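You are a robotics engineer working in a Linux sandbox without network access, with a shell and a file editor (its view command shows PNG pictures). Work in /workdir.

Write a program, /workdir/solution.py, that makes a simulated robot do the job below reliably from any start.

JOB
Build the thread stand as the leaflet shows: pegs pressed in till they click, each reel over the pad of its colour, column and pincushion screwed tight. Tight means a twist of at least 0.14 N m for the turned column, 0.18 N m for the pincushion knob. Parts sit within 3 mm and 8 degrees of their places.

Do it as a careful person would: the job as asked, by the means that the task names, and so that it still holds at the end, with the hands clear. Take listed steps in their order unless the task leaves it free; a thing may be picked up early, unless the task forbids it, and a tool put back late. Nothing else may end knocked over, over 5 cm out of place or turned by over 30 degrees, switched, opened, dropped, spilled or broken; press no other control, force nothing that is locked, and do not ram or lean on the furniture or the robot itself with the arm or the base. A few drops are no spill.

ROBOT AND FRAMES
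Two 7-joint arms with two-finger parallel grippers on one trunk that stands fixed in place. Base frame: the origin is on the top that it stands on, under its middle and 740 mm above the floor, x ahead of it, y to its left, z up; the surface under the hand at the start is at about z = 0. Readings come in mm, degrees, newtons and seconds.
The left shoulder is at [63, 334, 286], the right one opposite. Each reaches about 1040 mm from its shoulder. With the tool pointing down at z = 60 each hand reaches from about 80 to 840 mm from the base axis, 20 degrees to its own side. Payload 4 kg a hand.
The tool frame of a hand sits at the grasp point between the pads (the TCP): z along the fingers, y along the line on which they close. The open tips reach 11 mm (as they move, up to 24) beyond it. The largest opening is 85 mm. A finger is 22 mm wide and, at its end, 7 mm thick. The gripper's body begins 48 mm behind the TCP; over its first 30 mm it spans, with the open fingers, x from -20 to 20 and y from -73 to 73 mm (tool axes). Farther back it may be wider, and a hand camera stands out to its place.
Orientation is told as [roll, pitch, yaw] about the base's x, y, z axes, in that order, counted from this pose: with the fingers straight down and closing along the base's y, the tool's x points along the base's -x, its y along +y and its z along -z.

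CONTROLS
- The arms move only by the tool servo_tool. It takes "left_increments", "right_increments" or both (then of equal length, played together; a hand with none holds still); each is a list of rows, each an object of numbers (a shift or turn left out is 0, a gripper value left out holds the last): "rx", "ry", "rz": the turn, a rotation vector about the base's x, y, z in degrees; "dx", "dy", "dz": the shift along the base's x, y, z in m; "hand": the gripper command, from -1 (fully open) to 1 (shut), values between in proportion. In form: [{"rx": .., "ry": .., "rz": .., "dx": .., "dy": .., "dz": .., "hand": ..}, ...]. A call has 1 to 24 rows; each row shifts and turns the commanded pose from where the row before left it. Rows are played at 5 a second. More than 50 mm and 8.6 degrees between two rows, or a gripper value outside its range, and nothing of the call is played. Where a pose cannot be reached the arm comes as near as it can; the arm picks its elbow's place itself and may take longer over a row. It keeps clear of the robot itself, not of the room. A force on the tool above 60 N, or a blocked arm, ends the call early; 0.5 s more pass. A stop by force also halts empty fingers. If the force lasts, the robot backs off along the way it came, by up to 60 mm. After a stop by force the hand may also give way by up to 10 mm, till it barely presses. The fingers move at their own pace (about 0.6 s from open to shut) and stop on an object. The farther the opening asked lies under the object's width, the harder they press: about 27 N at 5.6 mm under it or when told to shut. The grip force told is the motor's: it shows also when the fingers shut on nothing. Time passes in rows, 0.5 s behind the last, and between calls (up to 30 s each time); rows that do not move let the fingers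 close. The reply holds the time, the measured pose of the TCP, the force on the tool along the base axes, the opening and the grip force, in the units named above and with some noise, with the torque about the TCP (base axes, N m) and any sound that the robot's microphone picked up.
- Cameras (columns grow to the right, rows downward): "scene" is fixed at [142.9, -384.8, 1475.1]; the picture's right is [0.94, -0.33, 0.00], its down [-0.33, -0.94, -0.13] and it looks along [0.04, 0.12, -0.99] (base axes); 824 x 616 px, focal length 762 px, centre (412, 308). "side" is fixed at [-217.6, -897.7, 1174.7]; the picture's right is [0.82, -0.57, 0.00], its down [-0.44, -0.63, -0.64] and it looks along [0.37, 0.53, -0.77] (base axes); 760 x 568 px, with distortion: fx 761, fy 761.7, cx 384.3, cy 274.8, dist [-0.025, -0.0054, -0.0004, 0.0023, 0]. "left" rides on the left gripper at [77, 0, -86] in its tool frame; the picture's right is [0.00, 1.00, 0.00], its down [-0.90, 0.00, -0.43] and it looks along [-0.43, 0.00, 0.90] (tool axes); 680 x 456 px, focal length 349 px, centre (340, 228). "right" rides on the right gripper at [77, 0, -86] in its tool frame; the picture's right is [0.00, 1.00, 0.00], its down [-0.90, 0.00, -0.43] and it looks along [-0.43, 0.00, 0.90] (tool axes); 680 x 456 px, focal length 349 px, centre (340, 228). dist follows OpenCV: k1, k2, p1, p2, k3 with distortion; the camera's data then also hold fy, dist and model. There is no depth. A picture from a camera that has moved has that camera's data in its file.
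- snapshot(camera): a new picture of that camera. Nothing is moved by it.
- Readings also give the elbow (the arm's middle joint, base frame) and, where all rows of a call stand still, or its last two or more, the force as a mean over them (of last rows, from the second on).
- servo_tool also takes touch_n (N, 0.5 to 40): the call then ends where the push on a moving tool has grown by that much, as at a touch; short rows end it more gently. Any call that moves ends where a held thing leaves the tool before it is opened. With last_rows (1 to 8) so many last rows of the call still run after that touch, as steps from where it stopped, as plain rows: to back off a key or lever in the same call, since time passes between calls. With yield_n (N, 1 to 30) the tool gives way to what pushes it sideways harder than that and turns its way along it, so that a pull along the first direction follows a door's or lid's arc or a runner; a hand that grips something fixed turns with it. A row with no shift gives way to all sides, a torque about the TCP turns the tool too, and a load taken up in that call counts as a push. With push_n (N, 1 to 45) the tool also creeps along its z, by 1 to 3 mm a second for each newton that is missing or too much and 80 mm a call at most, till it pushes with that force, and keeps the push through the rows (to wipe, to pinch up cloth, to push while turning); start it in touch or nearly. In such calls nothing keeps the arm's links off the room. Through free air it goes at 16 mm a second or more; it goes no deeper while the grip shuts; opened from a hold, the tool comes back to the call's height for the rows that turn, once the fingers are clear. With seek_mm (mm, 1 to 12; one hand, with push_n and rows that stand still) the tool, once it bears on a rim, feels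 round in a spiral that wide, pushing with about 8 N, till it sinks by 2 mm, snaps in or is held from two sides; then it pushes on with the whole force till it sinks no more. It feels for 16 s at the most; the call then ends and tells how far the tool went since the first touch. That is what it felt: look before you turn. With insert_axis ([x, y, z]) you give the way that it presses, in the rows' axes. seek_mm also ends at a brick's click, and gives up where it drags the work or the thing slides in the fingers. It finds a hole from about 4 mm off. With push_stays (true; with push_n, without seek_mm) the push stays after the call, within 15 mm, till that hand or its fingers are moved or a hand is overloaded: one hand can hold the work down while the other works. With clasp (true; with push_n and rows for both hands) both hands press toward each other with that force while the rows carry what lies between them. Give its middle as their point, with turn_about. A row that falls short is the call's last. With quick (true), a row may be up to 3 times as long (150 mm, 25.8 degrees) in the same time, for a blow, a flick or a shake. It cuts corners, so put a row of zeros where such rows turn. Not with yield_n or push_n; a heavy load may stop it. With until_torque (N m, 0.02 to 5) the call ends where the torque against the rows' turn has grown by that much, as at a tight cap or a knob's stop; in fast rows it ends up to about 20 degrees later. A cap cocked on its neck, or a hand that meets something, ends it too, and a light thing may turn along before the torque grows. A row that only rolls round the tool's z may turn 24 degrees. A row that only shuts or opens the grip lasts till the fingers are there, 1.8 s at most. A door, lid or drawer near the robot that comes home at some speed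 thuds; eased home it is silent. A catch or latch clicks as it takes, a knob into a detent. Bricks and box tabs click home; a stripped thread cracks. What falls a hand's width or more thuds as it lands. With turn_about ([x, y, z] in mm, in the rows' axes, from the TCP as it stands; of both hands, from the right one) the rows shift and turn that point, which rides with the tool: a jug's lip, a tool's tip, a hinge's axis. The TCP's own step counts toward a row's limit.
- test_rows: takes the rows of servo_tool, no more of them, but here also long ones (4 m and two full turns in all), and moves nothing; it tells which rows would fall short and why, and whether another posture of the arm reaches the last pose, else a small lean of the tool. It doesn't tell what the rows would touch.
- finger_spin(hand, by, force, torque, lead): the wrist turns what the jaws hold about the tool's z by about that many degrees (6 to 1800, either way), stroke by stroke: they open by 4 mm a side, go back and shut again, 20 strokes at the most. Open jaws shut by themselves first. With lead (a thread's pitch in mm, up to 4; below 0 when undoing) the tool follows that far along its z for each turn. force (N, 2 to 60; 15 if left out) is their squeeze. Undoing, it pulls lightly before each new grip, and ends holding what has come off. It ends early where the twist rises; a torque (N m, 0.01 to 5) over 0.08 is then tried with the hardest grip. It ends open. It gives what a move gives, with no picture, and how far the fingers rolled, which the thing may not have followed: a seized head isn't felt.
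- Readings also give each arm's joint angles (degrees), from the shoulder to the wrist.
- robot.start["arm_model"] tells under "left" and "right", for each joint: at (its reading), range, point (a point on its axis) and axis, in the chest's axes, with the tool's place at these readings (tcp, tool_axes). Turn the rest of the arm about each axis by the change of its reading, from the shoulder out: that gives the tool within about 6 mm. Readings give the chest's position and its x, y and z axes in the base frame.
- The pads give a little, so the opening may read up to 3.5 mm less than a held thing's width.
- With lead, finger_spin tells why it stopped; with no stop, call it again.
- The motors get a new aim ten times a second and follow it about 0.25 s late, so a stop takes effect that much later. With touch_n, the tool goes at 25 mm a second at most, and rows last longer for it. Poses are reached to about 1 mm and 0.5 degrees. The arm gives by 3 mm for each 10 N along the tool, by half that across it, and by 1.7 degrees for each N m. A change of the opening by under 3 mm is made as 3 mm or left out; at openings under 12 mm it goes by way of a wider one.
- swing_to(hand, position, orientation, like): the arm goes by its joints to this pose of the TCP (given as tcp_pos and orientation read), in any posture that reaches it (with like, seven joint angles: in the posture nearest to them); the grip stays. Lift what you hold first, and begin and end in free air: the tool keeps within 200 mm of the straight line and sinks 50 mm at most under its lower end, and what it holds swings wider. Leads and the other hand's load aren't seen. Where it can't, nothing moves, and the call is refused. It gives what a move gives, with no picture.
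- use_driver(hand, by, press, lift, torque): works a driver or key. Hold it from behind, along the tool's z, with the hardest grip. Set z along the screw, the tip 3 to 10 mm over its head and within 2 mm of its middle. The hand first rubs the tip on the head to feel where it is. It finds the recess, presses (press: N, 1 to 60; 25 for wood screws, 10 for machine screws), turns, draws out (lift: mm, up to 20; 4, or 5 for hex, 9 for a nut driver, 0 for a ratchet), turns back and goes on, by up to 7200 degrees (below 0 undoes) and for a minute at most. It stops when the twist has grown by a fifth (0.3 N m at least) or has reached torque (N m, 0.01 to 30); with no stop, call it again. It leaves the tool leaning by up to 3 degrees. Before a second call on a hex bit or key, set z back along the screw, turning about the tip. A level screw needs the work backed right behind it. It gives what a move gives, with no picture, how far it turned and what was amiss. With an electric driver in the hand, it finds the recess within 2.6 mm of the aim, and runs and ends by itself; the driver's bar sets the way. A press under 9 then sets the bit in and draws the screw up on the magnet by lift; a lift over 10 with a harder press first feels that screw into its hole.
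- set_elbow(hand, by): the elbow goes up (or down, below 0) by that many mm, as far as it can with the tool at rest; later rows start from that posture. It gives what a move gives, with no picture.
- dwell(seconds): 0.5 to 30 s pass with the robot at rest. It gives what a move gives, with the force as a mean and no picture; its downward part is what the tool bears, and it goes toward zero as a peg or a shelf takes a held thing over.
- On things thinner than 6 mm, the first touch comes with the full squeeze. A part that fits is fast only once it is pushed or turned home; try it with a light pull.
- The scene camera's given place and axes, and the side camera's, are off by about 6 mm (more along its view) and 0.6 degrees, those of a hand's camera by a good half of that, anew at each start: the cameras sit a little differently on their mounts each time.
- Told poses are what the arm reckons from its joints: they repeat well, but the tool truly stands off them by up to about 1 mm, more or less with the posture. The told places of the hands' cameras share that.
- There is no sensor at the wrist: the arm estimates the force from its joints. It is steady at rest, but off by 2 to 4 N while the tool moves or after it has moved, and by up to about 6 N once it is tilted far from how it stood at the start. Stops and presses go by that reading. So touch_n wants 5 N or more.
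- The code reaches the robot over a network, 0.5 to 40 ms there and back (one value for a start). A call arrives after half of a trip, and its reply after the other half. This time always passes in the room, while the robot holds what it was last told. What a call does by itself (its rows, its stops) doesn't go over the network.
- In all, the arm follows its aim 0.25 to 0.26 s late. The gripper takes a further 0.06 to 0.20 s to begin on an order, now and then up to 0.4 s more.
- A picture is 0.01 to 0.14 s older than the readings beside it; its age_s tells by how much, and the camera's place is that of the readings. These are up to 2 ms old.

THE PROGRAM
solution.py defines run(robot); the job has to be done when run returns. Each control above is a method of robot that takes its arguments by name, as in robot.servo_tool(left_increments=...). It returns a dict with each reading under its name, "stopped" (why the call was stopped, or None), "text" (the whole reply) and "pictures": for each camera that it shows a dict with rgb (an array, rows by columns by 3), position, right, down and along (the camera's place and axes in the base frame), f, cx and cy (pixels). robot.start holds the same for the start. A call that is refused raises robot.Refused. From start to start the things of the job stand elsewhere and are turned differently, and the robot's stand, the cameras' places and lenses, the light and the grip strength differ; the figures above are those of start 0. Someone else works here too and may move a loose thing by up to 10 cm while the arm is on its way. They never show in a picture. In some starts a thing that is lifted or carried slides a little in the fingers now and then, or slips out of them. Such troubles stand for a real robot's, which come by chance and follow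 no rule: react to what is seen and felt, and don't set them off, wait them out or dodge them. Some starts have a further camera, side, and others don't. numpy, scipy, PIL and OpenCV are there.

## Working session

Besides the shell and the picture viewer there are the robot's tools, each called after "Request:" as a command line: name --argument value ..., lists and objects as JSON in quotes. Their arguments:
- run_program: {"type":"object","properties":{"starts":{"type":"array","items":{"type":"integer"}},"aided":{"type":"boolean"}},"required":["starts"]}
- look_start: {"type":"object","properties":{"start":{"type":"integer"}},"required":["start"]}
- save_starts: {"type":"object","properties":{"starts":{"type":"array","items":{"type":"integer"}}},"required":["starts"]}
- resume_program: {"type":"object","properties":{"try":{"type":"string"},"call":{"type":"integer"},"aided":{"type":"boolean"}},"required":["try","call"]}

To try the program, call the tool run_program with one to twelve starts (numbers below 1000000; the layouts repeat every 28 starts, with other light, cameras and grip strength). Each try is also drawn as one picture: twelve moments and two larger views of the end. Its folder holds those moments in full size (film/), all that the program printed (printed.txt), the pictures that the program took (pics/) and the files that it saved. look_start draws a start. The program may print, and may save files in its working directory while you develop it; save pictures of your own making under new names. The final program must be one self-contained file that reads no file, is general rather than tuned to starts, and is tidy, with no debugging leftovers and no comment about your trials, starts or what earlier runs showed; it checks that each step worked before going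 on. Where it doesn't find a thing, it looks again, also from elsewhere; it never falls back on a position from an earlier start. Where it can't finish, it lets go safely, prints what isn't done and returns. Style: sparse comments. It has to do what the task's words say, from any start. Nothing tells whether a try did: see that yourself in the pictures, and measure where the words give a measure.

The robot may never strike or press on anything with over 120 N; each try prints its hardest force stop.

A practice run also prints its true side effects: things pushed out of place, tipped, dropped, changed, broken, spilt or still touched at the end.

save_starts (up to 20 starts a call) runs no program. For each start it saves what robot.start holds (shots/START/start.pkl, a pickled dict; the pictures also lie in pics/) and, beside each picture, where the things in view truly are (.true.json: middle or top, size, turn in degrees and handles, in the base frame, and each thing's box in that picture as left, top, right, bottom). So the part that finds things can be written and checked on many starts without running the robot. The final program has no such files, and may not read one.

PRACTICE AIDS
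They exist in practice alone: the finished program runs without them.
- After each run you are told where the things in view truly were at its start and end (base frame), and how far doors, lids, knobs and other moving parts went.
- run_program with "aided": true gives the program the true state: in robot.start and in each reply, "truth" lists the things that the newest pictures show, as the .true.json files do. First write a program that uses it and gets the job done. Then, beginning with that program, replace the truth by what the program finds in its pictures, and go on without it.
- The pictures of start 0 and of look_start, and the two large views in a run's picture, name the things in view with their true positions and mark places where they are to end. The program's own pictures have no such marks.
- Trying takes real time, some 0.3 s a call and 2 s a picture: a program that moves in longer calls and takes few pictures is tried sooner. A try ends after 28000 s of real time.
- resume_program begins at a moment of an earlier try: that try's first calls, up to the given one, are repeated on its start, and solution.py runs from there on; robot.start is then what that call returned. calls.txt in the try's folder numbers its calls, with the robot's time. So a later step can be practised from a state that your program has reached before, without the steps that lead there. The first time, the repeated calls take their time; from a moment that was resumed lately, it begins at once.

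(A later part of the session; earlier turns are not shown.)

```bash
cd /workdir/dev; cat p2b_find.py
```

```text
# ---------------------------------------------------------------- finding things

NAMES = list(MATERIALS)
CELL = 5.0
CELLS = np.moveaxis(np.mgrid[-80:640:CELL, -1000:1100:CELL, 0:1][..., 0], 0, -1)


def tones(view):
    soft = cv2.resize(view.rgb.astype(np.float32), view.clear.shape[::-1], interpolation=cv2.INTER_AREA) + 4
    return np.log(soft[..., 0] / soft[..., 1]), np.log(soft[..., 2] / soft[..., 1]), np.log(soft.mean(2))


def note_tints(view):
    """Counts the tints of the ground before the robot, from which the camera's cast follows."""
    a, b, _ = tones(view)
    ground = view.below(0)
    front = view.clear & (abs(ground[..., 0] - 220) < 200) & (abs(ground[..., 1]) < 450)
    view.eye.tints += np.histogram2d(a[front], b[front], 160, [[-0.8, 0.8]] * 2)[0]


def cast(eye):
    mass = np.sqrt(ndimage.gaussian_filter(eye.tints, 1.5))
    votes = sum(weight * ndimage.shift(mass, -100 * np.array(MATERIALS[name][:2]), order=1)
                for name, weight in (('table', 1.5), ('tray', 1), ('wood', 1)))[45:115, 45:115]
    return (np.array(np.unravel_index(votes.argmax(), votes.shape)) - 34.5) / 100


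def likelihoods(view):
    a, b, light = tones(view)
    a, b = (tone - np.float32(shift) for tone, shift in zip((a, b), cast(view.eye)))
    table = view.clear & (np.hypot(a - MATERIALS['table'][0], b - MATERIALS['table'][1]) < 0.03)
    if table.sum() > 1000:
        view.eye.level = np.median(light[table])
    light -= view.eye.level
    for a0, b0, light0, rich, hue, bright in MATERIALS.values():
        cos, sin = (float(f(np.arctan2(b0, a0))) for f in (np.cos, np.sin))
        da, db = a - a0, b - b0
        far = ((da * cos + db * sin) / rich) ** 2 + ((db * cos - da * sin) / hue) ** 2 + ((light - light0) / bright) ** 2
        yield (1 + far / 6) ** -4.5 / (rich * hue * bright) + 0.5


def labels(view):
    if view.labels is None:
        view.labels, best = np.zeros(view.clear.shape, np.uint8), 0
        for number, chance in enumerate(likelihoods(view)):
            view.labels[chance > best] = number
            best = np.maximum(best, chance)
    return view.labels


def odds(view, ground):
    """For each material and pixel, tenths of the log odds that it shows this material and not the ground."""
    if view.odds is None:
        chances = np.array([chance.astype(np.float16) for chance in likelihoods(view)])
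        table, tray, wood = (chances[NAMES.index(name)] for name in ('table', 'tray', 'wood'))
        bare = np.maximum(np.maximum(table, tray), wood * ground.on_board('wood', view.below(BOARD_TOP), 6))
        other = 0.8 * bare.astype(np.float32) + 0.2 * chances.mean(0, np.float32)
        view.odds = np.array([(10 * np.clip(np.log(chance / other), -2, 3) * view.clear).astype(np.int8) for chance in chances])
    return view.odds


def explain(things, views, ground):
    """Takes the colours of known things out of the odds, so that nothing else is found in them."""
    for view, thing in itertools.product(views, things):
        row, column = np.nonzero(view.silhouette([thing.cloud()], 5))
        shown = odds(view, ground)[:, row, column]
        own = np.maximum(shown[np.unique(thing.shape.patches[3])].max(0), 0)
        view.odds[:, row, column] = np.maximum(shown - own, np.minimum(shown, -3))


class Ground:
    """The table's side edges, the leaflet's lower edge and the two boards, as the views show them.

    The edges also keep what was seen earlier, and stay within any wall that a hand has felt.
    """

    def __init__(self, views, earlier=None):
        votes, seen = np.zeros((len(NAMES), *CELLS.shape[:2])), np.zeros(CELLS.shape[:2])
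        for view in views:
            cells = view.cells(view.project(CELLS + UP * BOARD_TOP / 2))
            votes += view.clear[cells] & (labels(view)[cells] == np.arange(len(NAMES))[:, None, None])
            seen += view.clear[cells]
        share = dict(zip(NAMES, votes / np.maximum(seen, 1)))
        x, y = CELLS[:, 0, 0], CELLS[0, :, 1]
        counts = dict(zip(NAMES, votes[:, (x > 40) & (x < 340)].sum(1)))
        table = counts['table'] > 2.3 * (counts['steel'] + counts['white'] + counts['white pad']) + 12
        strips, _ = ndimage.label(ndimage.binary_closing(ndimage.binary_opening(table, np.ones(4)) | (abs(y) < 380), np.ones(65)))
        span = [*y[strips == strips[y == 0]], *((earlier.right, earlier.left) if earlier else ())]
        self.felt = earlier.felt if earlier else [-np.inf, np.inf]
        self.right, self.left = np.clip([min(span), max(span)], *self.felt)
        inside = (CELLS[..., 1] > self.right) & (CELLS[..., 1] < self.left)
        self.boards = {}
        for name in ('tray', 'wood'):
            mask = ndimage.binary_fill_holes(ndimage.binary_closing(inside & (share[name] > 0.4), np.ones((3, 3))))
            patches, count = ndimage.label(ndimage.binary_opening(mask, np.ones((10, 10))))
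            if count:
                patch = CELLS[patches == 1 + np.bincount(patches.ravel())[1:].argmax()]
                middle, size, turn = cv2.minAreaRect(patch[:, :2].astype(np.float32))
                self.boards[name] = np.array(middle), np.array(size) / 2 + CELL / 2, about(UP, turn)[:2, :2]
        paper = ndimage.binary_closing(share['white pad'] + share['white'] + share['steel'] > 0.5, np.ones((1, 9)))
        rows = x[((paper & inside & (abs(CELLS[..., 1] - self.middle()) < 300)).sum(1) * CELL > 150) & (x > 250)]
        self.far = max(self.corners()[:, 0].max(), rows.min() - 25 if len(rows) else 0)

    def corners(self):
        signs = np.array([[1, 1], [1, -1], [-1, 1], [-1, -1]])
        return np.concatenate([middle + (signs * half) @ axes.T for middle, half, axes in self.boards.values()] or [[[300, 0]]])

    def middle(self):
        return self.corners()[:, 1].mean()

    def on_board(self, name, points, margin):
        if name not in self.boards:
            return np.zeros(points.shape[:-1], bool)
        middle, half, axes = self.boards[name]
        return (abs((points[..., :2] - middle) @ axes) < half + margin).all(-1)

    def height(self, points, margin=4.0):
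        return BOARD_TOP * (self.on_board('tray', points, margin) | self.on_board('wood', points, margin))

    def holds(self, points, margin=0.0):
        y = points[..., 1]
        return (points[..., 0] < self.far + 25 - margin) & (y > self.right + margin) & (y < self.left - margin)

    def spots(self):
        """Places on the bare table, away from its edges and the boards."""
        cells = CELLS[::5, ::5].reshape(-1, 3)
        return cells[self.holds(cells, 80) & (self.height(cells, 40) == 0) & (cells[:, 0] > 80)]


def evidence(things, view, ground, shifts, others=()):
    """The things' patches that the view shows: their area, and their summed odds at each shift along the ground."""
    place = view.camera()[0]
    columns = []
    for thing in things:
        points, normals, areas, materials = thing.shape.patches
        axes = frame(thing.axis)
        points = thing.base + points @ axes.T
        facing = (unit(place - points) * (normals @ axes.T)).sum(1)
        columns.append([column[facing > 0.1] for column in (points, areas * facing, materials)])
    points, areas, materials = (np.concatenate(column) for column in zip(*columns))
    seen = view.sees(points, [*things, *others])
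    middle = things[0].middle
    row, column = view.cells(view.project(points[seen]) + (view.project(middle + shifts) - view.project(middle))[:, None])
    return areas[seen].sum(), odds(view, ground)[materials[seen], row, column] @ areas[seen] / 10


def best_views(views, point, others, most=4):
    """The nearest views that show the point."""
    probes = point + 12 * np.concatenate([flat(np.arange(4) * 90.0), [UP]])
    shown = [(view.sees(probes, others).mean() / np.linalg.norm(view.camera()[0] - point), i) for i, view in enumerate(views)]
    return [views[i] for worth, i in sorted(shown, reverse=True)[:most] if worth > 0]


def likeness(things, views, ground, others=()):
    """The mean odds over what the views show of the things, and that area."""
    area, total = np.sum([[area, total[0]] for area, total in
                          (evidence(things, view, ground, np.zeros((1, 3)), others) for view in views)], 0)
    return total / max(area, 1.0), area / len(views)


def seeds(shape, views, ground, others, margin):
    """Places where the views show the shape's chief material, on the ground or on top of other things."""
    found, region = np.zeros(CELLS.shape[:2]), ground.holds(CELLS, margin - 40)
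    tops = np.zeros(found.shape)
    for other in others:
        tops = np.maximum(tops, other.cloud()[:, 2].max() * (gap(CELLS, other.middle) < other.shape.radius + 20))
    low = min(shape.radius, shape.height / 2)
    for height in {shape.height / 2, *np.arange(low, tops.max() + low + 1, max(1.5 * low, 8))}:
        cells = region & ((height <= tops + low) | (height == shape.height / 2))
        places, votes, seen = CELLS[cells] + UP * (ground.height(CELLS[cells], 0) + height)[:, None], 0.0, 0.5
        for view in views:
            pixels = view.cells(view.project(places))
            votes, seen = votes + np.maximum(odds(view, ground)[NAMES.index(shape.key)][pixels] - 5, 0), seen + view.clear[pixels]
        found[cells] = np.maximum(found[cells], votes / seen)
    blur = max(shape.radius / 2, 3) / CELL
    found = ndimage.gaussian_filter(found, blur) - ndimage.gaussian_filter(found, 4 * blur)
    peaks = (found == ndimage.maximum_filter(found, 5)) & (found > 0.7) & ground.holds(CELLS, margin) & (CELLS[..., 0] > -50)
    places = CELLS[peaks][np.argsort(-found[peaks])]
    return places + UP * ground.height(places, 0)[:, None]


def surroundings(point, views, others):
    """The views that show the point best, and the things round it."""
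    near = [other for other in others if gap(other.middle, point) < 160]
    return best_views(views, point, [other for other in near if other.shape is not DISC]), near


def best_posture(postures, seed, views, ground, near):
    """The posture (a list of things round the origin) that suits the colours best, moved to its place near the seed."""
    shifts = np.mgrid[-6:7, -6:7, 0:1].reshape(3, -1).T * np.clip(postures[0][0].shape.radius / 7, 2.0, 4.0)
    options = []
    for posture in postures:
        things = [thing.at(thing.base + seed) for thing in posture]
        total = sum(evidence(things, view, ground, shifts, near)[1] for view in views)
        options.append((total.max(), [thing.at(thing.base + shifts[total.argmax()]) for thing in things]))
    return max(options, key=lambda option: option[0])[1]


def tumbled(name, shape, seed, views, ground, near):
    """The few postures near the seed, at any height and tilt, that suit the colours best."""
    chance = np.random.default_rng(0)
    picked = chance.permutation(len(shape.patches[0]))[:160]
    points, normals, areas, materials = (column[picked] for column in shape.patches)
    span = max(shape.radius, shape.height / 2)
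    near = [other for other in near if gap(other.cloud(), seed).min() < span + 15 or gap(other.middle, seed) < other.shape.radius]
    top = max([seed[2]] + [other.cloud()[:, 2].max() for other in near])
    middles = chance.uniform(seed - [0.7 * span, 0.7 * span, 0], [*(seed[:2] + 0.7 * span), top + span], (1600, 3))
    axes = unit(chance.normal(size=(1600, 3)))
    for spread in np.geomspace(0.35, 0.04, 9):
        across = unit(np.cross(axes, [0.31, 0.52, 0.8]))
        frames = np.stack([across, np.cross(axes, across), axes], 1)
        offsets, outward = (points - UP * shape.height / 2) @ frames, normals @ frames
        middles[:, 2] = np.maximum(middles[:, 2], ground.height(middles, -span) - 1 - offsets[..., 2].min(1))
        core = middles[:, None] + 0.85 * offsets
        totals = -sum(other.shape.contains((core - other.base) @ frame(other.axis)) @ areas for other in near) * 40.0 * len(views)
        for view in views:
            facing = np.maximum(outward @ unit(view.camera()[0] - middles)[..., None], 0)[..., 0]
            row, column = view.cells(view.project(middles[:, None] + offsets))
            totals = totals + (odds(view, ground)[materials, row, column] * facing) @ areas
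        ranks, leaders = np.argsort(-totals), []
        while len(ranks) and len(leaders) < 12:
            leaders.append(ranks[0])
            alike = axes[ranks] @ axes[ranks[0]]
            alike = (abs(alike) if shape.reversible else alike) > 0.9
            ranks = ranks[~alike | (np.linalg.norm(middles[ranks] - middles[ranks[0]], axis=1) > span / 2)]
        best = [Thing(name, shape, middles[i] - axes[i] * shape.height / 2, axes[i]) for i in leaders[:3]]
        parents, moved = np.repeat(leaders, 40), np.arange(40 * len(leaders))[:, None] % 40 > 0
        middles = middles[parents] + moved * chance.normal(size=(len(parents), 3)) * spread * span * 0.6
        axes = unit(axes[parents] + moved * chance.normal(size=(len(parents), 3)) * spread)
    return best


def lying(name, shape, turn):
    """The part on its side round the origin."""
    axis = about(flat(turn), shape.lies) @ UP
    lowest = (shape.corners @ [-np.hypot(*axis[:2]), axis[2]]).min()
    return Thing(name, shape, -axis * [1, 1, 0] * shape.height / 2 - UP * lowest, axis)


def resting(name, shape):
    """The usual ways in which a loose part stands or lies round the origin."""
    yield [Thing(name, shape, np.zeros(3))] + [Thing('socket', SOCKET, np.zeros(3))] * (shape is PEG)
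    if shape.lies and shape is not PEG:
        yield from ([lying(name, shape, turn)] for turn in np.arange(0, 180 if shape.reversible else 360, 15.0))


def levelled(thing, ground):
    """The part standing or lying flat on the ground, if it nearly does."""
    shape, spot = thing.shape, thing.middle * [1, 1, 0] + UP * ground.height(thing.middle, 0)
    for plain in [thing.at(np.zeros(3), UP)] + ([lying(thing.name, shape, heading(thing.axis) + 90)] if shape.lies else []):
        if angle(plain.axis, thing.axis) < 6 and abs(plain.middle[2] + spot[2] - thing.middle[2]) < 3.5:
            return plain.at(plain.base + spot)
    return None


def refine(things, views, others, shift=3.0, rise=2.0, tilt=8.0):
    """Fits a part, and whatever stands upright with it, to the edges."""
    part, axes = things[0], frame(things[0].axis)

    def build(x):
        axis = unit(part.axis + axes[:, :2] @ np.radians(x[3:]))
        return [part.at(part.middle + x[:3] - axis * part.shape.height / 2, axis)] + [t.at(t.base + x[:3]) for t in things[1:]]

    x, _, support = fit(build, [shift, shift, rise, tilt, tilt], views, others, slack=shift)
    return build(x), support


def best_refit(part, view, others):
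    """Fits a loose part in a close view; a reel or the dish may turn out to lean on something."""
    thing = part[0]
    guesses = [part]
    if thing.shape is DISH or (thing.shape in REELS.values() and thing.tilt < 50):
        lean = 7.0 if thing.shape is DISH else 13.0
        axes = [UP, *(about(flat(turn), lean) @ UP for turn in (0.0, 90.0, 180.0, 270.0))]
        guesses += [[thing.at(thing.middle - axis * thing.shape.height / 2, axis)] for axis in axes]
    fits = [refine(refine(guess, [view], others, 4.0, 1.5, 4.0)[0], [view], others, 1.5, 1.0, 2.0) for guess in guesses]
    return max(fits, key=lambda entry: entry[1] + 0.03 * (entry is fits[0]))


def fit_held(held, view, touched=False):
    """Where the part lies between the pads, and the support for that; a touch has settled how far it has slid."""
    down, pads = -unit(view.pose[1][2] * [1, 0, 1]), UP * (tip_reach(held.shape.width) - 10)

    def fitted(slide, tilt):
        def build(x):
            turn = about(SIDEWAYS, tilt + x[3])
            shift = np.cross(down, SIDEWAYS) * x[0] + SIDEWAYS * x[1] + down * (slide + x[2])
            return [held.at(pads + turn @ (held.base - pads) + shift, turn @ held.axis).carried(view.pose)]

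        x, _, support = fit(build, [2.0 if touched else 1.0, 0.4, 0.6 if touched else 1.5, 2.0], [view])
        return build(x)[0].relative(view.pose), support - 0.04 * (slide != 0) - 0.04 * (slide < -4) - 0.04 * (tilt != 0)

    fits = []
    for tilt in (0, 6, -6, 12, -12, 20, -20):
        if all(support < 0.7 for _, support in fits):
            fits += [fitted(slide, tilt) for slide in ((0,) if touched else (0, 4, 8, 12, 17, -4, -8, -12))]
    return max(fits, key=lambda entry: entry[1])


def fit_height(thing, view, others, span):
    """How high a part sits on its upright axis, and the support for that."""
    fits = []
    for lift in np.arange(0, span + 1, 4.0):
        x, _, support = fit(lambda x: [thing.at(thing.base + UP * lift + x)], [0.4, 0.4, 2.0], [view], others, 2.0)
        fits.append((thing.at(thing.base + UP * lift + x), support))
    return max(fits, key=lambda entry: entry[1] + 0.04 * (entry is fits[0]))


class Sighting:
    """A part (with its socket, if it has one) fitted to some views, and how well they bear it out."""

    def __init__(self, things, views, ground, near, seated=False):
        self.views, self.near = views, near
        self.things, _ = refine(things, views, near)
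        part, beside = self.things[0], near + self.things[1:]
        part = part.flipped() if part.shape.reversible and part.tilt > 90 else part
        plain = levelled(part, ground)
        self.things[:1], self.support = refine([plain or part], views, beside, 1.5, 1.0, 2.0)
        self.part = self.things[0]
        self.like, self.area = likeness([self.part], views, ground, beside)
        self.likely = self.support > (0.6 if part.shape is PEG else 0.5) and self.like > 0
        self.clear = bool(plain or seated or things[1:]) and self.support > 0.68 and self.like > 0.3
        self.prior = 1.1 if plain or things[1:] else 0.55 if part.shape is DISH and part.tilt > 90 else 1.0

    def worth(self, like=None):
        like = min(self.like if like is None else like, 2)
        return self.prior * self.support ** 2 * (like + 1) * np.sqrt(self.area * len(self.views))


def sightings(name, shape, views, ground, others, most, thorough):
    """The likeliest places for such a part: in the usual postures or, if thorough, in any."""
    found = []
    for margin in (15, -20)[:1 + thorough]:
        places = [seed for seed in seeds(shape, views, ground, others, margin) if margin > 0 or not ground.holds(seed, 15)]
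        for seed in places[:most]:
            chosen, near = surroundings(seed + UP * shape.height / 2, views, others)
            if len(chosen) > thorough:
                postures = [best_posture(list(resting(name, shape)), seed, chosen, ground, near)]
                postures += [[thing] for thing in tumbled(name, shape, seed, chosen, ground, near)] if thorough else []
                found += [Sighting(things, chosen, ground, near) for things in postures]
        found = [sighting for sighting in found if (sighting.likely if thorough else sighting.clear)]
        if any(sighting.support > 0.68 for sighting in found):
            break
    return distinct(found)


def distinct(found):
    kept = []
    for sighting in sorted(found, key=lambda sighting: -sighting.worth()):
        if all(np.linalg.norm(sighting.part.middle - other.part.middle) > sighting.part.shape.radius + 8 for other in kept):
            kept.append(sighting)
    return kept


def sort_reels(colours, views, ground, others, thorough):
    """The reels of these colours; each colour goes to the reel that it suits best, given the rest."""
    found = distinct([s for c in colours for s in sightings(c + ' reel', REELS[c], views, ground, others, 4 if thorough else 6, thorough)])
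    reels = [[Thing(c + ' reel', REELS[c], s.part.base, s.part.axis) for c in colours] for s in found]
    likes = [np.array([likeness([reel], s.views, ground, s.near)[0] for reel in row]) for row, s in zip(reels, found)]
    worths = [[s.worth(like) * (like > max(0, row.max() - 0.3)) for like in row] for row, s in zip(likes, found)]
    for i, k in zip(*linear_sum_assignment(worths, maximize=True)) if found else []:
        if worths[i][k] > 0:
            found[i].part = found[i].things[0] = reels[i][k]
            yield found[i]
```

```bash
cd /workdir/dev; cat p4_plan.py; cat dbg.py inject.py; cat show.sh
```

```text
# ---------------------------------------------------------------- planning

SPINS = np.arange(0.0, 360.0, 15.0)
LYING_SPINS = (0.0, 15.0, 165.0, 180.0, 195.0, 345.0)
LEAFLET_SLOPE = 0.5


class Room:
    """What one arm has to keep clear of: the ground, the things but one and the rest of the robot."""

    def __init__(self, arm, ground, robot, things, without=None):
        self.arm, self.ground, self.robot = arm, ground, np.concatenate(robot)
        # Lowered a little, so that fingertips may come close over what a part lies on.
        self.things = np.concatenate([thing.cloud() for thing in things if thing is not without]) - UP * 1.7
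        self.walls = np.array([ground.far, -ground.right - 10, ground.left - 10])
        taken = np.concatenate([thing.cloud() for thing in things])
        self.limits = np.maximum(self.walls, (taken[:, [0, 1, 1]] * [1, -1, 1]).max(0) + 5)

    def clearance(self, pose, opening, closing_to=None, held=None):
        """The least room that the hand, and what it holds, has left after the margins."""
        p, R = pose
        boxes = hand_boxes(opening, closing_to)
        corners = p + box_corners([boxes[0] * [1, 0, 1] - boxes[1] * [0, 1, 0], boxes[1]]) @ R.T
        rest = corners[1:].reshape(-1, 3)
        tips = p + np.mgrid[-11:12:11, -1:2:2, 0:1].reshape(3, -1).T @ np.diag([1, boxes[1][0, 1], 0]) @ R.T + boxes[1][0, 2] * R[:, 2]
        room = [10 * (tips[:, 2] - self.ground.height(tips) - 0.8).min() + 2, (rest[:, 2] - self.ground.height(rest, 30)).min() - 2,
                self.inside(corners, self.limits)]
        for cloud, margin in ((self.things, np.array([2.5, 3, 4, 5, 6, 8, 7, 8])), (self.robot, 10)):
            local = (cloud - p) @ R
            local = local[(abs(local[:, :2]) < 140).all(1) & (local[:, 2] < 60)]
            if len(local):
                room.append((box_distance(local, boxes) - margin).min())
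        if held is not None:
            load = held.carried(pose)
            local = (np.concatenate([self.things, self.robot]) - load.middle) @ frame(load.axis)
            out = np.maximum([np.hypot(*local[:, :2].T) - load.shape.radius, abs(local[:, 2]) - load.shape.height / 2], 0)
            room += [np.hypot(*out).min() - 8, load.cloud()[:, 2].min() - BOARD_TOP - 6]
        return min(room)

    @staticmethod
    def inside(points, limits):
        """The least distance to the leaflet's slope and the right and left walls."""
        x, y, z = points.reshape(-1, 3).T
        return (limits - np.array([x - LEAFLET_SLOPE * np.minimum(z, 300), -y, y]).max(1)).min()

    def fits(self, poses):
        """Whether the joints allow the poses, one after the other, with the links inside the room."""
        p, R = (np.array(column) for column in zip(*poses))
        q, elbow, wrist = self.arm.posture(p, R)
        return (np.isfinite(self.arm.strain(p, R)).all() and (abs(np.diff(q, axis=0)) < 60).all()
                and self.inside(np.stack([elbow, wrist]), self.walls) > 45)

    def route(self, a, b, opening, held=None):
        """A free way from a to b: across at the lowest height that will do, else by a detour; None if there is none."""
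        ends = [(pose[0], min(self.clearance(pose, opening, held=held) - 0.5, 0)) for pose in (a, b)]

        def free(poses):
            margins = (min(8, *(least + np.linalg.norm(pose[0] - p) / 5 for p, least in ends)) for pose in poses)
            return self.fits(poses) and all(self.clearance(pose, opening, held=held) > margin for pose, margin in zip(poses, margins))

        def through(stops):
            legs = [self.arm.arc(p, q) for p, q in zip(stops, stops[1:])]
            return [pose for leg in legs for pose in leg + leg[-1:]][:-1]

        if ends[1][1] < -2:
            return None
        first = max(min(a[0][2], 220), b[0][2])
        for height in np.arange(first, first + 90, 22):
            stops = [(np.append(pose[0][:2], height), pose[1]) for pose in (a, b)]
            legs = [Arm.line(a, stops[0]), self.arm.arc(*stops), Arm.line(stops[1], b)]
            if height < 311 and all(free(leg) for leg in legs):
                return [pose for leg in legs for pose in leg + leg[-1:]][:-1]
        stops = self.detour(a, b, lambda p, q: free(self.arm.arc(p, q)))
        return stops and through(stops)

    def detour(self, a, b, joined):
        """Stops between a and b, found by growing branches from both ends toward easy postures."""
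        chance, trees = np.random.default_rng(0), ([[a]], [[b]])
        for k in range(240):
            tree, facing = trees[k % 2], trees[1 - k % 2]
            branch = tree[chance.integers(len(tree))]
            v = self.arm.polar(branch[-1])
            v += (np.array([430, v[1], 215, 0, 0, v[5]]) - v) * chance.random(6) * 0.8 + chance.normal(size=6) * [35, 9, 20, 6, 6, 20]
            stop = self.arm.from_polar(v)
            if v[2] < 310 and joined(branch[-1], stop):
                tree.append(branch + [stop])
                for other in (facing[0], facing[chance.integers(len(facing))]):
                    if joined(stop, other[-1]):
                        return (tree[-1] + other[::-1])[::1 - 2 * (k % 2)]
        return None

    def shaft(self, pose, way, length, opening, closing_to=None):
        """The clearance along a straight approach that ends at the pose; below zero if it is not free."""
        poses = [(pose[0] + way * s, pose[1]) for s in np.linspace(0, length, int(length / 22) + 2)]
        room = self.clearance(pose, opening, closing_to)
        if room < 0 or not self.fits(poses):
            return -1.0
        return min([room] + [self.clearance(q, opening) for q in poses[1:]])

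    def placings(self, held, target):
        """Free poses that put the held part where the target is, with their costs and spins, the easiest first."""
        found = []
        for spin in SPINS if target.tilt < 50 or abs(held.axis[1]) > 0.7 else LYING_SPINS:
            pose = set_down(held, target, spin)
            cost = float(self.arm.strain(*pose)) + abs(self.arm.posture(*pose)[0][6]) / 300
            if np.isfinite(cost) and pose[1][2, 2] < -0.4:
                room = self.shaft(pose, UP, rise(held), Grasp.opening(held.shape), held.shape.width)
                if room >= 0:
                    found.append((cost + np.exp(-room / 4), spin, pose))
        return sorted(found, key=lambda entry: entry[0])

    def side_grasps(self, thing, leans, seats, skews=(None,)):
        down = thing.tilt > 50 and thing.shape.lies
        flips = (False, True) if thing.shape.reversible and down else (False,)
        leans = sorted({side * lean for side in (1, -1) for lean in leans})
        choices = itertools.product(flips, seats, LYING_SPINS if down else SPINS, leans, skews)
        return self.free_grasps([Grasp(self.arm, thing, *choice) for choice in choices], thing)

    def end_grasps(self, thing):
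        choices = itertools.product((False, True), (0, -7, 7), np.arange(-60, 61, 15), (0, -12, 12) if thing.shape is not PEG else (0,))
        return self.free_grasps([EndGrasp(self.arm, thing, *choice) for choice in choices if thing.shape.reversible], thing)

    def free_grasps(self, grasps, thing, most=24):
        """The grasps that have room, with their costs and poses, roughly the easiest first."""
        found, arm = [], self.arm
        for grasp in grasps:
            pose, holds = grasp.reach(thing, self.ground)
            if holds and pose[1][2, 2] < -0.4:
                cost = float(arm.strain(*pose)) + abs(arm.posture(*pose)[0][6]) / 300 + angle(-pose[1][:, 2], UP) / 100
                if np.isfinite(cost):
                    found.append((cost + grasp.cost + 3 * abs(pose[1][2, 1]) * (thing.tilt > 50), grasp, pose))
        free, counts = [], collections.Counter()
        for cost, grasp, pose in sorted(found, key=lambda entry: entry[0]):
            if len(free) < most and counts[grasp.lean, grasp.seat] < 4:
                room = self.shaft(pose, Grasp.way(pose), rise(thing), grasp.gape, grasp.shape.width)
                if room >= 0:
                    counts[grasp.lean, grasp.seat] += 1
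                    free.append((cost + np.exp(-room / 4), grasp, pose))
        return free

    def transfers(self, grasps, thing, targets, most=8):
        """The grasps that serve a target, each with its best target and their joint cost."""
        found, options = [], {}
        for cost, grasp, pose in grasps:
            key = type(grasp), grasp.lean, grasp.seat
            if key not in options:
                held = grasp.hold(thing, pose)
                options[key] = [(option, target) for target in targets for option in self.placings(held, target)[:4]]
            if options[key]:
                costs = [option[0] + np.linalg.norm(rotvec(option[2][1] @ pose[1].T)) / 300 for option, _ in options[key]]
                found.append((cost + min(costs), grasp, options[key][int(np.argmin(costs))][1]))
                if len(found) >= most:
                    break
        return found


class Grasp:
    """A way to take a part: where along its axis, the turn about that axis, and the tool's lean from it.

    With a skew the jaws open no wider than needed, stand askew to a lying part and turn it as they shut.
    """

    def __init__(self, arm, thing, flip, seat, spin, lean, skew):
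        self.arm, self.shape = arm, thing.shape
        self.flip, self.seat, self.spin, self.lean, self.skew = flip, seat, spin, lean, skew or 0
        self.axes = frame(self.orient(thing).axis) @ about(UP, spin)
        self.gape = self.opening(thing.shape) if skew is None else thing.shape.width + 8 + 0.55 * abs(skew)
        self.cost = abs(self.skew) / 20 + (abs(abs(lean) - 45) / 50 if thing.tilt > 50 else abs(lean) / 25)

    def orient(self, thing):
        return thing.flipped() if self.flip else thing

    def fingertips(self, p, R):
        """The corners of both fingertips, from shut to open."""
        tip, spread = tip_reach(self.shape.width), np.linspace(self.shape.width / 2, self.gape / 2 + 8, 3)
        return p + np.array([[[[x, side * y, tip] for x in (-11, 11)] for side in (-1, 1)] for y in spread]) @ R.T

    def reach(self, thing, ground):
        """The hand's pose, kept off what the part rests on, and whether the pads then reach far enough to hold."""
        thing, shape = self.orient(thing), self.shape
        R = about(UP, self.skew) @ align(self.axes[:, 2], thing.axis) @ self.axes @ about(SIDEWAYS, -self.lean) @ DOWNWARD
        seat = thing.base + thing.axis * self.seat
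        p = seat - R[:, 2] * (tip_reach(shape.width) - 12)
        tips = self.fingertips(p, R)
        if thing.tilt > 50 and shape.lies:
            lift = max((np.maximum(ground.height(tips), seat[2] - shape.width / 2) + 1.0 - tips[..., 2]).max(), 0)
            return (p + UP * lift, R), seat[2] - tips[0, :, :, 2].min(1).max() - lift > min(shape.width / 4, 3)
        back = max((ground.height(tips) + 1.0 - tips[..., 2]).max() / max(-R[2, 2], 0.3), 0)
        if shape is DISH:
            back = max(back, (4.5 - (tips - thing.base) @ thing.axis).max())
        return (p - R[:, 2] * back, R), back < 8

    def pose(self, thing, ground):
        return self.reach(thing, ground)[0]

    def hold(self, thing, pose):
        """The part in the tool's axes, once the jaws have centred it."""
        part = self.orient(thing).relative(pose)
        axis = unit(part.axis * [1, 0, 1])
        return part.at((part.base + part.axis * self.seat) * [1, 0, 1] - axis * self.seat, axis)

    @staticmethod
    def opening(shape):
        return shape.width + (18 if shape is KNOB else 13)

    @staticmethod
    def way(pose):
        """The direction from which the open fingers come: from above, along their faces."""
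        y = pose[1][:, 1]
        return unit(UP - y * y[2])


class EndGrasp(Grasp):
    """Takes a lying part by its ends; the seat lies to one side of its axis, and the tool leans round that axis."""

    def __init__(self, arm, thing, flip, seat, lean, skew):
        super().__init__(arm, thing, flip, seat, 0.0, lean, skew)
        self.shape = thing.shape.endwise()
        self.gape, self.cost = self.shape.width + 10 + 0.5 * abs(skew), (abs(seat) + abs(skew)) / 20

    def reach(self, thing, ground):
        y, tip = about(UP, self.skew) @ self.orient(thing).axis, tip_reach(self.shape.width)
        down = unit(y * y[2] - UP)
        z = about(y, self.lean) @ down
        R = np.column_stack([np.cross(y, z), y, z])
        p = thing.middle - z * (tip - 12) + np.cross(y, down) * self.seat
        tips = self.fingertips(p, R)
        floor = np.maximum(ground.height(tips, 1.0), thing.middle[2] - thing.shape.radius - 34 * abs(y[2]))
        p = p + UP * max((floor + 1.0 - tips[..., 2]).max(), 0)
        x, _, z = (thing.middle - p) @ R
        return (p, R), min(tip - z, 11 - abs(x)) > 1.8

    def hold(self, thing, pose):
        middle = (thing.middle - pose[0]) @ pose[1] * [1, 0, 1]
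        return Thing(thing.name, self.shape, middle - SIDEWAYS * self.shape.height / 2, SIDEWAYS)


def rise(thing):
    """How far above its grasp the hand looks at a part, and lifts it to."""
    return 75.0 if thing.shape in (PEG, COLUMN) else 65.0


def set_down(held, target, spin):
    """The pose that puts the held part where the target is, with the hand turned by spin about the part."""
    R = frame(target.axis) @ about(UP, spin) @ DOWNWARD @ align(held.axis, -UP)
    return target.base - R @ held.base, R


# ---- development log
import os, pickle, traceback, time as _time
np.set_printoptions(precision=1, suppress=True, linewidth=200)
_log = open('log.txt', 'w', buffering=1)
_S = dict(link=None, truth=[], n=0)
def LOG(*a): print('[%.0f]' % _S['link'].now['time_s'], *a, file=_log)
_call = Link.call
def _c(self, name, **k):
    _S['link'] = self
    r = _call(self, name, **k)
    if name != 'test_rows': _S['n'] += 1
    if name == 'snapshot':
        _S['truth'] = r.get('truth') or []; _S['pic'] = _S.get('pic', 0) + 1
        LOG('   pic', _S['pic'], k['camera'])
    heard = [l for l in r['text'].splitlines() if l.startswith('heard')]
    h = k.get('hand') or next((x.split('_')[0] for x in k if x.endswith('increments')), None)
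    if name == 'test_rows':
        if 'fall short' in r['text'] or not _S.get('tr'): LOG('   test_rows', r['text'][:300].replace('\n', ' | ')); _S['tr'] = 1
    elif h and (r['stopped'] or heard or name != 'servo_tool' or len(k) > 1):
        LOG('   #%d' % _S['n'], name, h[0], {a: b for a, b in k.items() if 'incr' not in a and a not in ('hand', 'like', 'position', 'orientation')}, np.array(r[h + '_tcp_pos']), 'F', np.array(r[h + '_ft_force']), 'Tz %.2f' % r[h + '_torque'][2], 'w', r[h + '_width'], (r['stopped'] or '')[:75], heard or '',
            [l for l in r['text'].splitlines() if l.startswith(('fingers', 'strokes', 'stopped:'))] if name == 'finger_spin' else '')
    return r
Link.call = _c
def _tr(thing):
    key = {'peg': 'peg', 'column': 'column', 'dish': 'dish', 'knob': 'knob', 'foot': 'foot'}.get(thing.name, thing.name.split()[0] + ' cotton')
    c = [t for t in _S['truth'] if key in t['name']]
    mid = thing.middle
    if not c: return '%s %s t%.1f' % (thing.name, mid, thing.tilt)
    t = min(c, key=lambda t: np.linalg.norm(np.array(t['centre']) - mid))
    return '%s %s t%.1f err %s tt%d' % (thing.name, mid, thing.tilt, mid - t['centre'], t['tilt'])
def _wrap(owner, name, after=None, before=None):
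    f = owner[name] if isinstance(owner, dict) else getattr(owner, name)
    def g(*a, **k):
        if before: before(*a, **k)
        r = f(*a, **k)
        if after: after(r, *a, **k)
        return r
    if isinstance(owner, dict): owner[name] = g
    else: setattr(owner, name, g)
_G = run.__globals__
_fit = fit
def _f(*a, **k):
    r = _fit(*a, **k); _S.setdefault('sup', []).append(round(float(r[2]), 2)); return r
_G['fit'] = _f
def _sup():
    s = _S.get('sup', []); _S['sup'] = []; return s[-12:]
_wrap(_G, 'best_refit', lambda r, *a: LOG('  refit', _tr(r[0][0]), 'S%.2f' % r[1], 'moved', r[0][0].middle - a[0][0].middle, len(_sup())))
_wrap(_G, 'fit_held', lambda r, held, view, *a: LOG('  held', _tr(r[0].carried(view.pose)), 'base', r[0].base, 'was', held.base, 'tilt %.1f' % heading(np.array([-r[0].axis[2], r[0].axis[0]])), 'S%.2f' % r[1], len(_sup())))
_wrap(_G, 'fit_height', lambda r, *a: LOG('  height %.1f' % r[0].base[2], _tr(r[0]), _sup()))
_wrap(Scene, 'fit_foot', lambda r, s, *a, **k: LOG('  foot', _tr(s.foot.pieces()[0]), 'turn %.1f' % s.foot.turn, _sup()), lambda *a, **k: _sup())
_wrap(Scene, 'find_foot', lambda r, s, *a, **k: LOG('  foot found', r, r and _tr(s.foot.pieces()[0]), _sup()), lambda *a, **k: _sup())
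_wrap(Job, 'calibrate', lambda r, j, arm: LOG('  trim', arm.name, j.eyes[arm].trim, _sup()))
_wrap(Scene, 'find_parts', lambda r, s, *a: LOG('  parts', len(s.loose), *['%s%s/%.0f%s' % (p.part.name[:3], p.part.middle.round().astype(int).tolist(), p.part.tilt, '' if p.clear else '?%.2f' % p.support) for p in r[::-1]], 'ground', s.ground.right, s.ground.left, s.ground.far, len(_sup())))
_wrap(Job, 'install', before=lambda j, step: LOG('STEP', step, 'call', _S['n']))
_wrap(Job, 'survey', before=lambda j: LOG('SURVEY', 'call', _S['n']))
_wrap(Job, 'close_in', before=lambda j, g, p: LOG(' grasp', g.arm.name, 'spin', g.spin, 'lean', g.lean, g.flip, g.seat, 'q', g.arm.read('joint angles').round()))
_wrap(Job, 'carry', lambda r, j, arm, t, c: LOG(' carried', t.base, 'spin', r, 'w', arm.read('width'), 'q', arm.read('joint angles').round()))
_wrap(Job, 'press', before=lambda j, arm, s, f: LOG(' press', arm.name, f))
_wrap(Job, 'regrip', before=lambda j, arm, s: LOG(' regrip'))
_wrap(Job, 'put_down', before=lambda j, arm, t: LOG(' put_down', t.base, t.axis))
_wrap(Room, 'route', lambda r, room, a, b, *x, **k: r is None and LOG('   no route', room.arm.name, a[0], b[0]))
_wrap(Job, 'recover', before=lambda j: LOG('TROUBLE', traceback.format_exc().splitlines()[-1], [l.split(', ')[-1] for l in traceback.format_exc().splitlines() if 'File' in l]))
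_run = run
def run(robot):
    t0 = _time.time()
    try: _run(robot)
    except Exception: print(traceback.format_exc()[-900:])
    print('sim %.0f s, real %.0f s' % (_S['link'].now['time_s'], _time.time() - t0))

# ---- fault injection
_rng = np.random.default_rng(); _dropped = set()
_take = Job.take
def _t(self, grasp, part):
    _take(self, grasp, part)
    arm = grasp.arm; name = arm.held.name; key = name, len(self.done)
    if key in _dropped: return
    _dropped.add(key)
    if _rng.random() < {'peg': .4, 'column': .8, 'dish': .3, 'knob': .8}.get(name, .25):
        d = flat(_rng.random() * 360); p, R = arm.aim
        pose = p + d * _rng.uniform(5, 20), about(flat(_rng.random() * 360), _rng.uniform(5, 20)) @ R
        if np.isfinite(arm.strain(*pose)) and self.room(arm).clearance(pose, 40) > 0: arm.follow(arm.line(arm.aim, pose))
        LOG('INJECT drop', name); arm.jaws(min(arm.held.shape.width + 25, 85)); arm.held = None; self.lost = True
        raise Trouble('injected')
Job.take = _t
_finish = Job.finish
def _fin(self):
    if len(self.done) == len(STEPS):
        a = self.regrip(self.arms[1], STEPS[-1]); out = []
        if _rng.random() < .6:
            a.jaws(0.0)
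            for k in [2.] * 6 + [6.] * 14:
                a.follow([(a.aim[0], about(UP, k) @ a.aim[1])]); out.append(self.link.call('dwell', seconds=0.5)[a.name + '_torque'][2])
            LOG('TWIST', out, np.mean(out[1:6]) - np.mean(out[-6:])); a.jaws(65.0)
        else:
            for tq in (0.5, 0.7, 1.0): a.spin(by=60, lead=PITCH, torque=tq)
        self.withdraw(a); a.unwind()
    _finish(self)
Job.finish = _fin
show () 
{ 
    grep -v "   pic" $1/log.txt | awk -F'[][]' -v a=$2 -v b=$3 '$2>=a && $2<=b' | sed "s/<run_path>.//; s/stopped in row/row/; s/'in build', 'in g', //; s/'in g', //g; s/  */ /g" | cut -c1-${4:-210}
}
```

```bash
cd /workdir/dev; sed -n 1,290p p5_job.py
```

```text
# ---------------------------------------------------------------- the job

INNER_STATIONS = ((360, 280, 0), (305, 280, 0), (360, 90, -15), (230, 90, -15))
OUTER_STATIONS = ((340, 500, 15), (200, 560, 10))
SURVEY_CHANGES = ((0, 0, 310, 0), (-25, -45, 265, 25), (-10, -20, 270, -25))
SKEWS = (0, -18, 18, -34, 34)
TOUCH = 7.0
SETBACKS = 10


class Job:
    def __init__(self, robot):
        self.link, self.scene = Link(robot), Scene()
        self.arms = [Arm(self.link, name) for name in ('left', 'right')]
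        self.eyes = {arm: Eye() for arm in self.arms}
        self.done, self.failed_grasps = [], set()
        self.surveys, self.lost, self.last_seen = 0, True, []

    # ------------------------------------------------------------ moving and looking

    def other(self, arm):
        return self.arms[arm is self.arms[0]]

    def parking(self, arm):
        wall = self.scene.ground.left if arm.side > 0 else -self.scene.ground.right
        turn = arm.side * np.degrees(np.arcsin(np.clip((wall - abs(arm.shoulder[1]) - 110) / 385, -0.15, 0.8)))
        return upright(arm.shoulder * [1, 1, 0] + 280 * flat(turn) + UP * 270, turn)

    def room(self, arm, without=None):
        other = self.other(arm)
        return Room(arm, self.scene.ground, trunk(self.arms) + other.body(self.parking(other)), self.scene.things(), without)

    def park(self, arm):
        if not arm.parked:
            opening = None if arm.held else 14.0
            arm.travel(self.route(arm, self.parking(arm), opening) or arm.arc(arm.aim, self.parking(arm)), opening)
            arm.straighten()
            arm.parked = True

    def route(self, arm, pose, opening=None):
        width = arm.held.shape.width if arm.held else max(arm.opening, opening or 0)
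        return self.room(arm).route(arm.aim, pose, width, arm.held)

    def go(self, arm, pose, opening=None, onward=()):
        """Travels to the pose, if there is a free way there and the arm can follow it and the onward poses."""
        self.park(self.other(arm))
        arm.straighten()
        poses = self.route(arm, pose, opening)
        if poses is None or not arm.can_follow(poses + list(onward)):
            return False
        arm.travel(poses, opening)
        return True

    def look(self, arm):
        picture = self.link.call('snapshot', camera=arm.name)['pictures'][arm.name]
        bodies = trunk(self.arms) + self.other(arm).body() + [thing.cloud() for thing in self.load(arm)]
        return View(picture, self.eyes[arm], arm.pose, float(arm.read('width')), bodies)

    @staticmethod
    def load(arm):
        return [arm.held.carried(arm.pose)] if arm.held else []

    def unfold(self):
        """Brings both hands before their shoulders, the outer one first."""
        for arm in sorted(self.arms, key=lambda arm: -arm.side * arm.pose[0][1]):
            rest = upright([360, 280 * arm.side, 310], 0)
            p, R = arm.aim
            arm.follow(arm.line(arm.aim, (np.array([min(p[0], 370), p[1], 310]), R)))
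            turn = heading(rest[0] - arm.shoulder) - heading(arm.aim[0] - arm.shoulder)
            arm.follow(arm.arc(arm.aim, (rest[0], about(UP, turn) @ R)))
            arm.swing(rest)

    def sweep(self, arm, stations):
        dx, dy, height, roll = SURVEY_CHANGES[self.surveys % len(SURVEY_CHANGES)]
        views = []
        for x, y, turn in stations:
            pose = upright([x + dx, arm.side * (y + dy), height], arm.side * turn + roll)
            if np.isfinite(arm.strain(*pose)):
                arm.straighten()
                if self.scene.foot and arm.aim[0][2] < 250:
                    arm.travel(self.route(arm, pose) or arm.arc(arm.aim, pose))
                arm.travel(arm.arc(arm.aim, pose), None if arm.held else JAW_SPAN)
                views.append(self.look(arm))
                note_tints(views[-1])
        return views

    def look_round(self, arm, point):
        """Close views of a place, with the hand turned three ways."""
        views, outward = [], heading(point - arm.shoulder)
        for roll, height in ((0, 230), (-75, 170), (75, 155)):
            for out, lift in itertools.product((10, 45, 80, -50), (0, 70)):
                pose = upright(point * [1, 1, 0] + out * flat(outward) + UP * (height + lift), outward + roll)
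                if np.isfinite(arm.strain(*pose)) and self.go(arm, pose, None if arm.held else JAW_SPAN):
                    views.append(self.look(arm))
                    break
        return views

    def survey(self):
        """Looks over the whole table and finds the foot and every part that is still loose."""
        scene, views = self.scene, []
        for arm in sorted(self.arms, key=lambda arm: arm.parked):
            views += self.sweep(arm, INNER_STATIONS[::-1])
        scene.ground = Ground(views, scene.ground)
        for arm, wall in zip(self.arms, (scene.ground.left, -scene.ground.right)):
            try:
                views += self.sweep(arm, [(x, min(y, wall - 140), turn) for x, y, turn in OUTER_STATIONS if wall > 560])
            except Stopped:
                scene.ground.felt[arm.side > 0] = arm.pose[0][1] + 60 * arm.side
                raise
        scene.ground = Ground(views, scene.ground)
        self.surveys += 1
        if not scene.find_foot(views):
            raise Trouble('the foot is not to be seen')
        for arm in self.arms:
            if not self.eyes[arm].trim.any():
                self.calibrate(arm)
        self.find_parts(views)
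        self.lost = False

    def find_parts(self, views):
        """Finds the loose parts, and looks closer where those needed next are doubtful or may be hidden."""
        scene, visited = self.scene, []
        wanted = [step.name for step in STEPS if step not in scene.mounted]
        for arm in self.arms:
            if arm.held:
                wanted.remove(arm.held.name)
        needed = [name for name in wanted if name in [step.name for step in scene.open_steps()]]
        for _ in range(3):
            found = [sighting for sighting in scene.find_parts(views, wanted) if sighting.part.name in needed]
            places = [sighting.part.middle for sighting in found if not sighting.clear and sighting.support < 0.78]
            if len(found) < len(needed):
                places += [scene.foot.base, *self.last_seen]
            count = len(views)
            for place in places:
                if all(gap(place, earlier) > 70 for earlier in visited):
                    visited.append(place)
                    arms = sorted(self.arms, key=lambda arm: abs(gap(place, arm.shoulder) - 430))
                    views += self.look_round(arms[0], place) or self.look_round(arms[1], place)
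            if len(views) == count:
                break
        scene.adopt()

    def calibrate(self, arm):
        """Learns how the hand's camera sits, from close views of the foot."""
        views, eye = self.look_round(arm, self.scene.foot.base), self.eyes[arm]
        for slack in (7.0, 2.0):
            foot, support, trim = self.scene.fitted_foot(self.scene.foot, views, slack=slack, trimmed=True)
            if len(views) < 2 or support < 0.5:
                eye.trim = np.zeros(6)
                raise Trouble(f'the {arm.name} camera could not be checked on the foot')
            self.scene.foot, eye.trim = foot, eye.trim + trim

    # ------------------------------------------------------------ picking up

    def free_spots(self, thing, most=10):
        """Free places on the table, spread out, the nearest to the thing first."""
        spots = self.scene.ground.spots()
        for other in self.scene.things(thing):
            spots = spots[gap(spots, other.middle) > other.shape.radius + 70]
        chosen = []
        for spot in spots[np.argsort(gap(spots, thing.middle))]:
            if all(gap(spot, other) > 70 for other in chosen) and min(gap(spot, arm.shoulder) for arm in self.arms) > 280:
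                chosen.append(spot)
        return chosen[:most]

    def resting_places(self, thing, spots, drop=3.0):
        """The thing upright on each spot, and lying just over it in each direction."""
        stood = [thing.at(spot, UP) for spot in spots if thing.shape is not PEG]
        laid = [lying(thing.name, thing.shape, turn) for turn in np.arange(0, 360, 45.0) if thing.shape.lies]
        return stood, [part.at(part.base + spot + UP * drop) for spot in spots for part in laid]

    def plans(self, step, thing):
        """Grasps with their targets: None for the stand, else a place from which the part can be taken better."""
        rooms = [self.room(arm, thing) for arm in self.arms]
        shape = thing.shape

        def leans(thing):
            return (30, 45, 60) if thing.tilt > 50 and shape.lies else shape.leans

        def grasps(thing):
            return [room.side_grasps(thing, leans(thing), shape.seats[:1]) for room in rooms]

        def transfers(grasps, thing, targets):
            found = [(cost + 0.5 * grasp.arm.parked, grasp, target)
                     for room, free in zip(rooms, grasps) for cost, grasp, target in room.transfers(free, thing, targets)]
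            return [entry[1:] for entry in sorted(found, key=lambda entry: entry[0])]

        def direct(grasps, thing):
            found = [] if shape is KNOB and thing.tilt > 50 else transfers(grasps, thing, [step.on(self.scene.foot, step.rest)])
            return [(grasp, None) for grasp, _ in found]

        usual = grasps(thing)
        yield from direct(usual, thing)
        stood, laid = self.resting_places(thing, self.free_spots(thing))
        stood = [place for place in stood if direct(grasps(place), place)]
        yield from transfers(usual, thing, stood)
        if thing.tilt > 50:
            tight = [room.side_grasps(thing, (30, 45, 60, 75, 90, 120), shape.seats, SKEWS) + room.end_grasps(thing) for room in rooms]
        else:
            tight = [room.side_grasps(thing, shape.leans, shape.seats, (0,)) for room in rooms]
            yield from direct(tight, thing) + transfers(tight, thing, stood)
        for place in laid if any(tight) else []:
            then = grasps(place)
            if direct(then, place) or transfers(then, place, stood[:3]):
                yield from transfers(tight, thing, [place])

    def fetch(self, step):
        """Picks up the step's part in a way that lets it be fitted."""
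        for _ in range(4):
            arm, target = self.pick_up(step)
            if target is None:
                return arm
            if not self.put_down(arm, target):
                self.put_aside(arm)
        raise Trouble(f'the {step.name} does not come to lie so that it can be fitted')

    def pick_up(self, step):
        scene = self.scene
        parts = [part for part in scene.loose if part[0].name == step.name]
        for part in sorted(parts, key=lambda part: (not scene.on_foot(part[0]), part[0].tilt > 50, gap(part[0].base, scene.foot.base))):
            for grasp, target in self.plans(step, part[0]):
                key = step, grasp.arm.name, grasp.flip, grasp.seat, grasp.spin, grasp.lean, tuple(part[0].middle // 30)
                pose = grasp.pose(part[0], scene.ground)
                hover = pose[0] + Grasp.way(pose) * rise(part[0]), pose[1]
                if key not in self.failed_grasps and self.go(grasp.arm, hover, grasp.gape, [pose]):
                    self.last_seen = [part[0].middle]
                    self.close_in(grasp, part)
                    self.failed_grasps.add(key)
                    self.take(grasp, part)
                    self.failed_grasps.remove(key)
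                    return grasp.arm, target
        self.lost = True
        raise Trouble(f'the {step.name} is ' + ('out of reach' if parts else 'not to be seen'))

    def close_in(self, grasp, part):
        """Looks at the part from just above its grasp, until the hand stands right."""
        arm, scene = grasp.arm, self.scene
        for _ in range(3):
            view, near = self.look(arm), [thing for thing in scene.near(part[0]) if thing not in part and thing.shape is not SOCKET]
            things, support = best_refit(part, view, near)
            if support < (0.6 if part[0].shape is PEG else 0.5) or likeness(things[:1], [view], scene.ground, near + things[1:])[0] < 0:
                self.lost = True
                raise Trouble(f'the {part[0].name} is not where it was')
            part[:] = things
            pose = grasp.pose(part[0], scene.ground)
            hover = pose[0] + Grasp.way(pose) * rise(part[0]), pose[1]
            near_enough = np.linalg.norm(hover[0] - arm.aim[0]) < 4 and np.linalg.norm(rotvec(hover[1] @ arm.aim[1].T)) < 3
            arm.travel(arm.line(arm.aim, hover))
            if near_enough:
                return

    def take(self, grasp, part):
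        arm, thing, scene = grasp.arm, part[0], self.scene
        pose, hover = grasp.pose(thing, scene.ground), arm.aim
        self.lost = True
        if arm.follow(arm.line(arm.aim, pose), touch_n=TOUCH) and np.linalg.norm(arm.pose[0] - pose[0]) > 3:
            raise Trouble(f'the fingers met something on the way to the {thing.name}')
        arm.settle(pose, np.zeros(3), 0.5)
        if thing.shape is PEG and thing.tilt > 50 and arm.follow(arm.line(arm.aim, arm.shifted(-UP * 3), step=0.5), touch_n=5.0):
            arm.follow([arm.shifted(UP * 0.8)])
        if not arm.grips(grasp.shape, arm.jaws(0.0)):
            raise Trouble(f'the fingers did not get hold of the {thing.name}')
        arm.held = grasp.hold(thing, arm.pose)
        scene.loose.remove(part)
        scene.sockets += part[1:]
        arm.travel(arm.line(arm.aim, arm.shifted(hover[0] - pose[0]), step=25.0))
        self.lost = False
        self.check_hold(arm)

    def check_hold(self, arm):
        if not arm.grips(arm.held.shape, arm.read('width')):
            name, arm.held, self.lost = arm.held.name, None, True
            raise Trouble(f'the {name} slipped out of the fingers')

    # ------------------------------------------------------------ putting down

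    def carry(self, arm, target, clearance):
        """Brings the held part over the target; returns the hand's spin about it."""
        for _, spin, pose in self.room(arm).placings(arm.held, target):
            if self.go(arm, (pose[0] + UP * clearance, pose[1]), onward=[pose]):
                self.check_hold(arm)
                return spin
        return None

    def let_go(self, arm):
        shape, arm.held = arm.held.shape, None
        arm.jaws(Grasp.opening(shape))
        arm.aim = arm.pose
```

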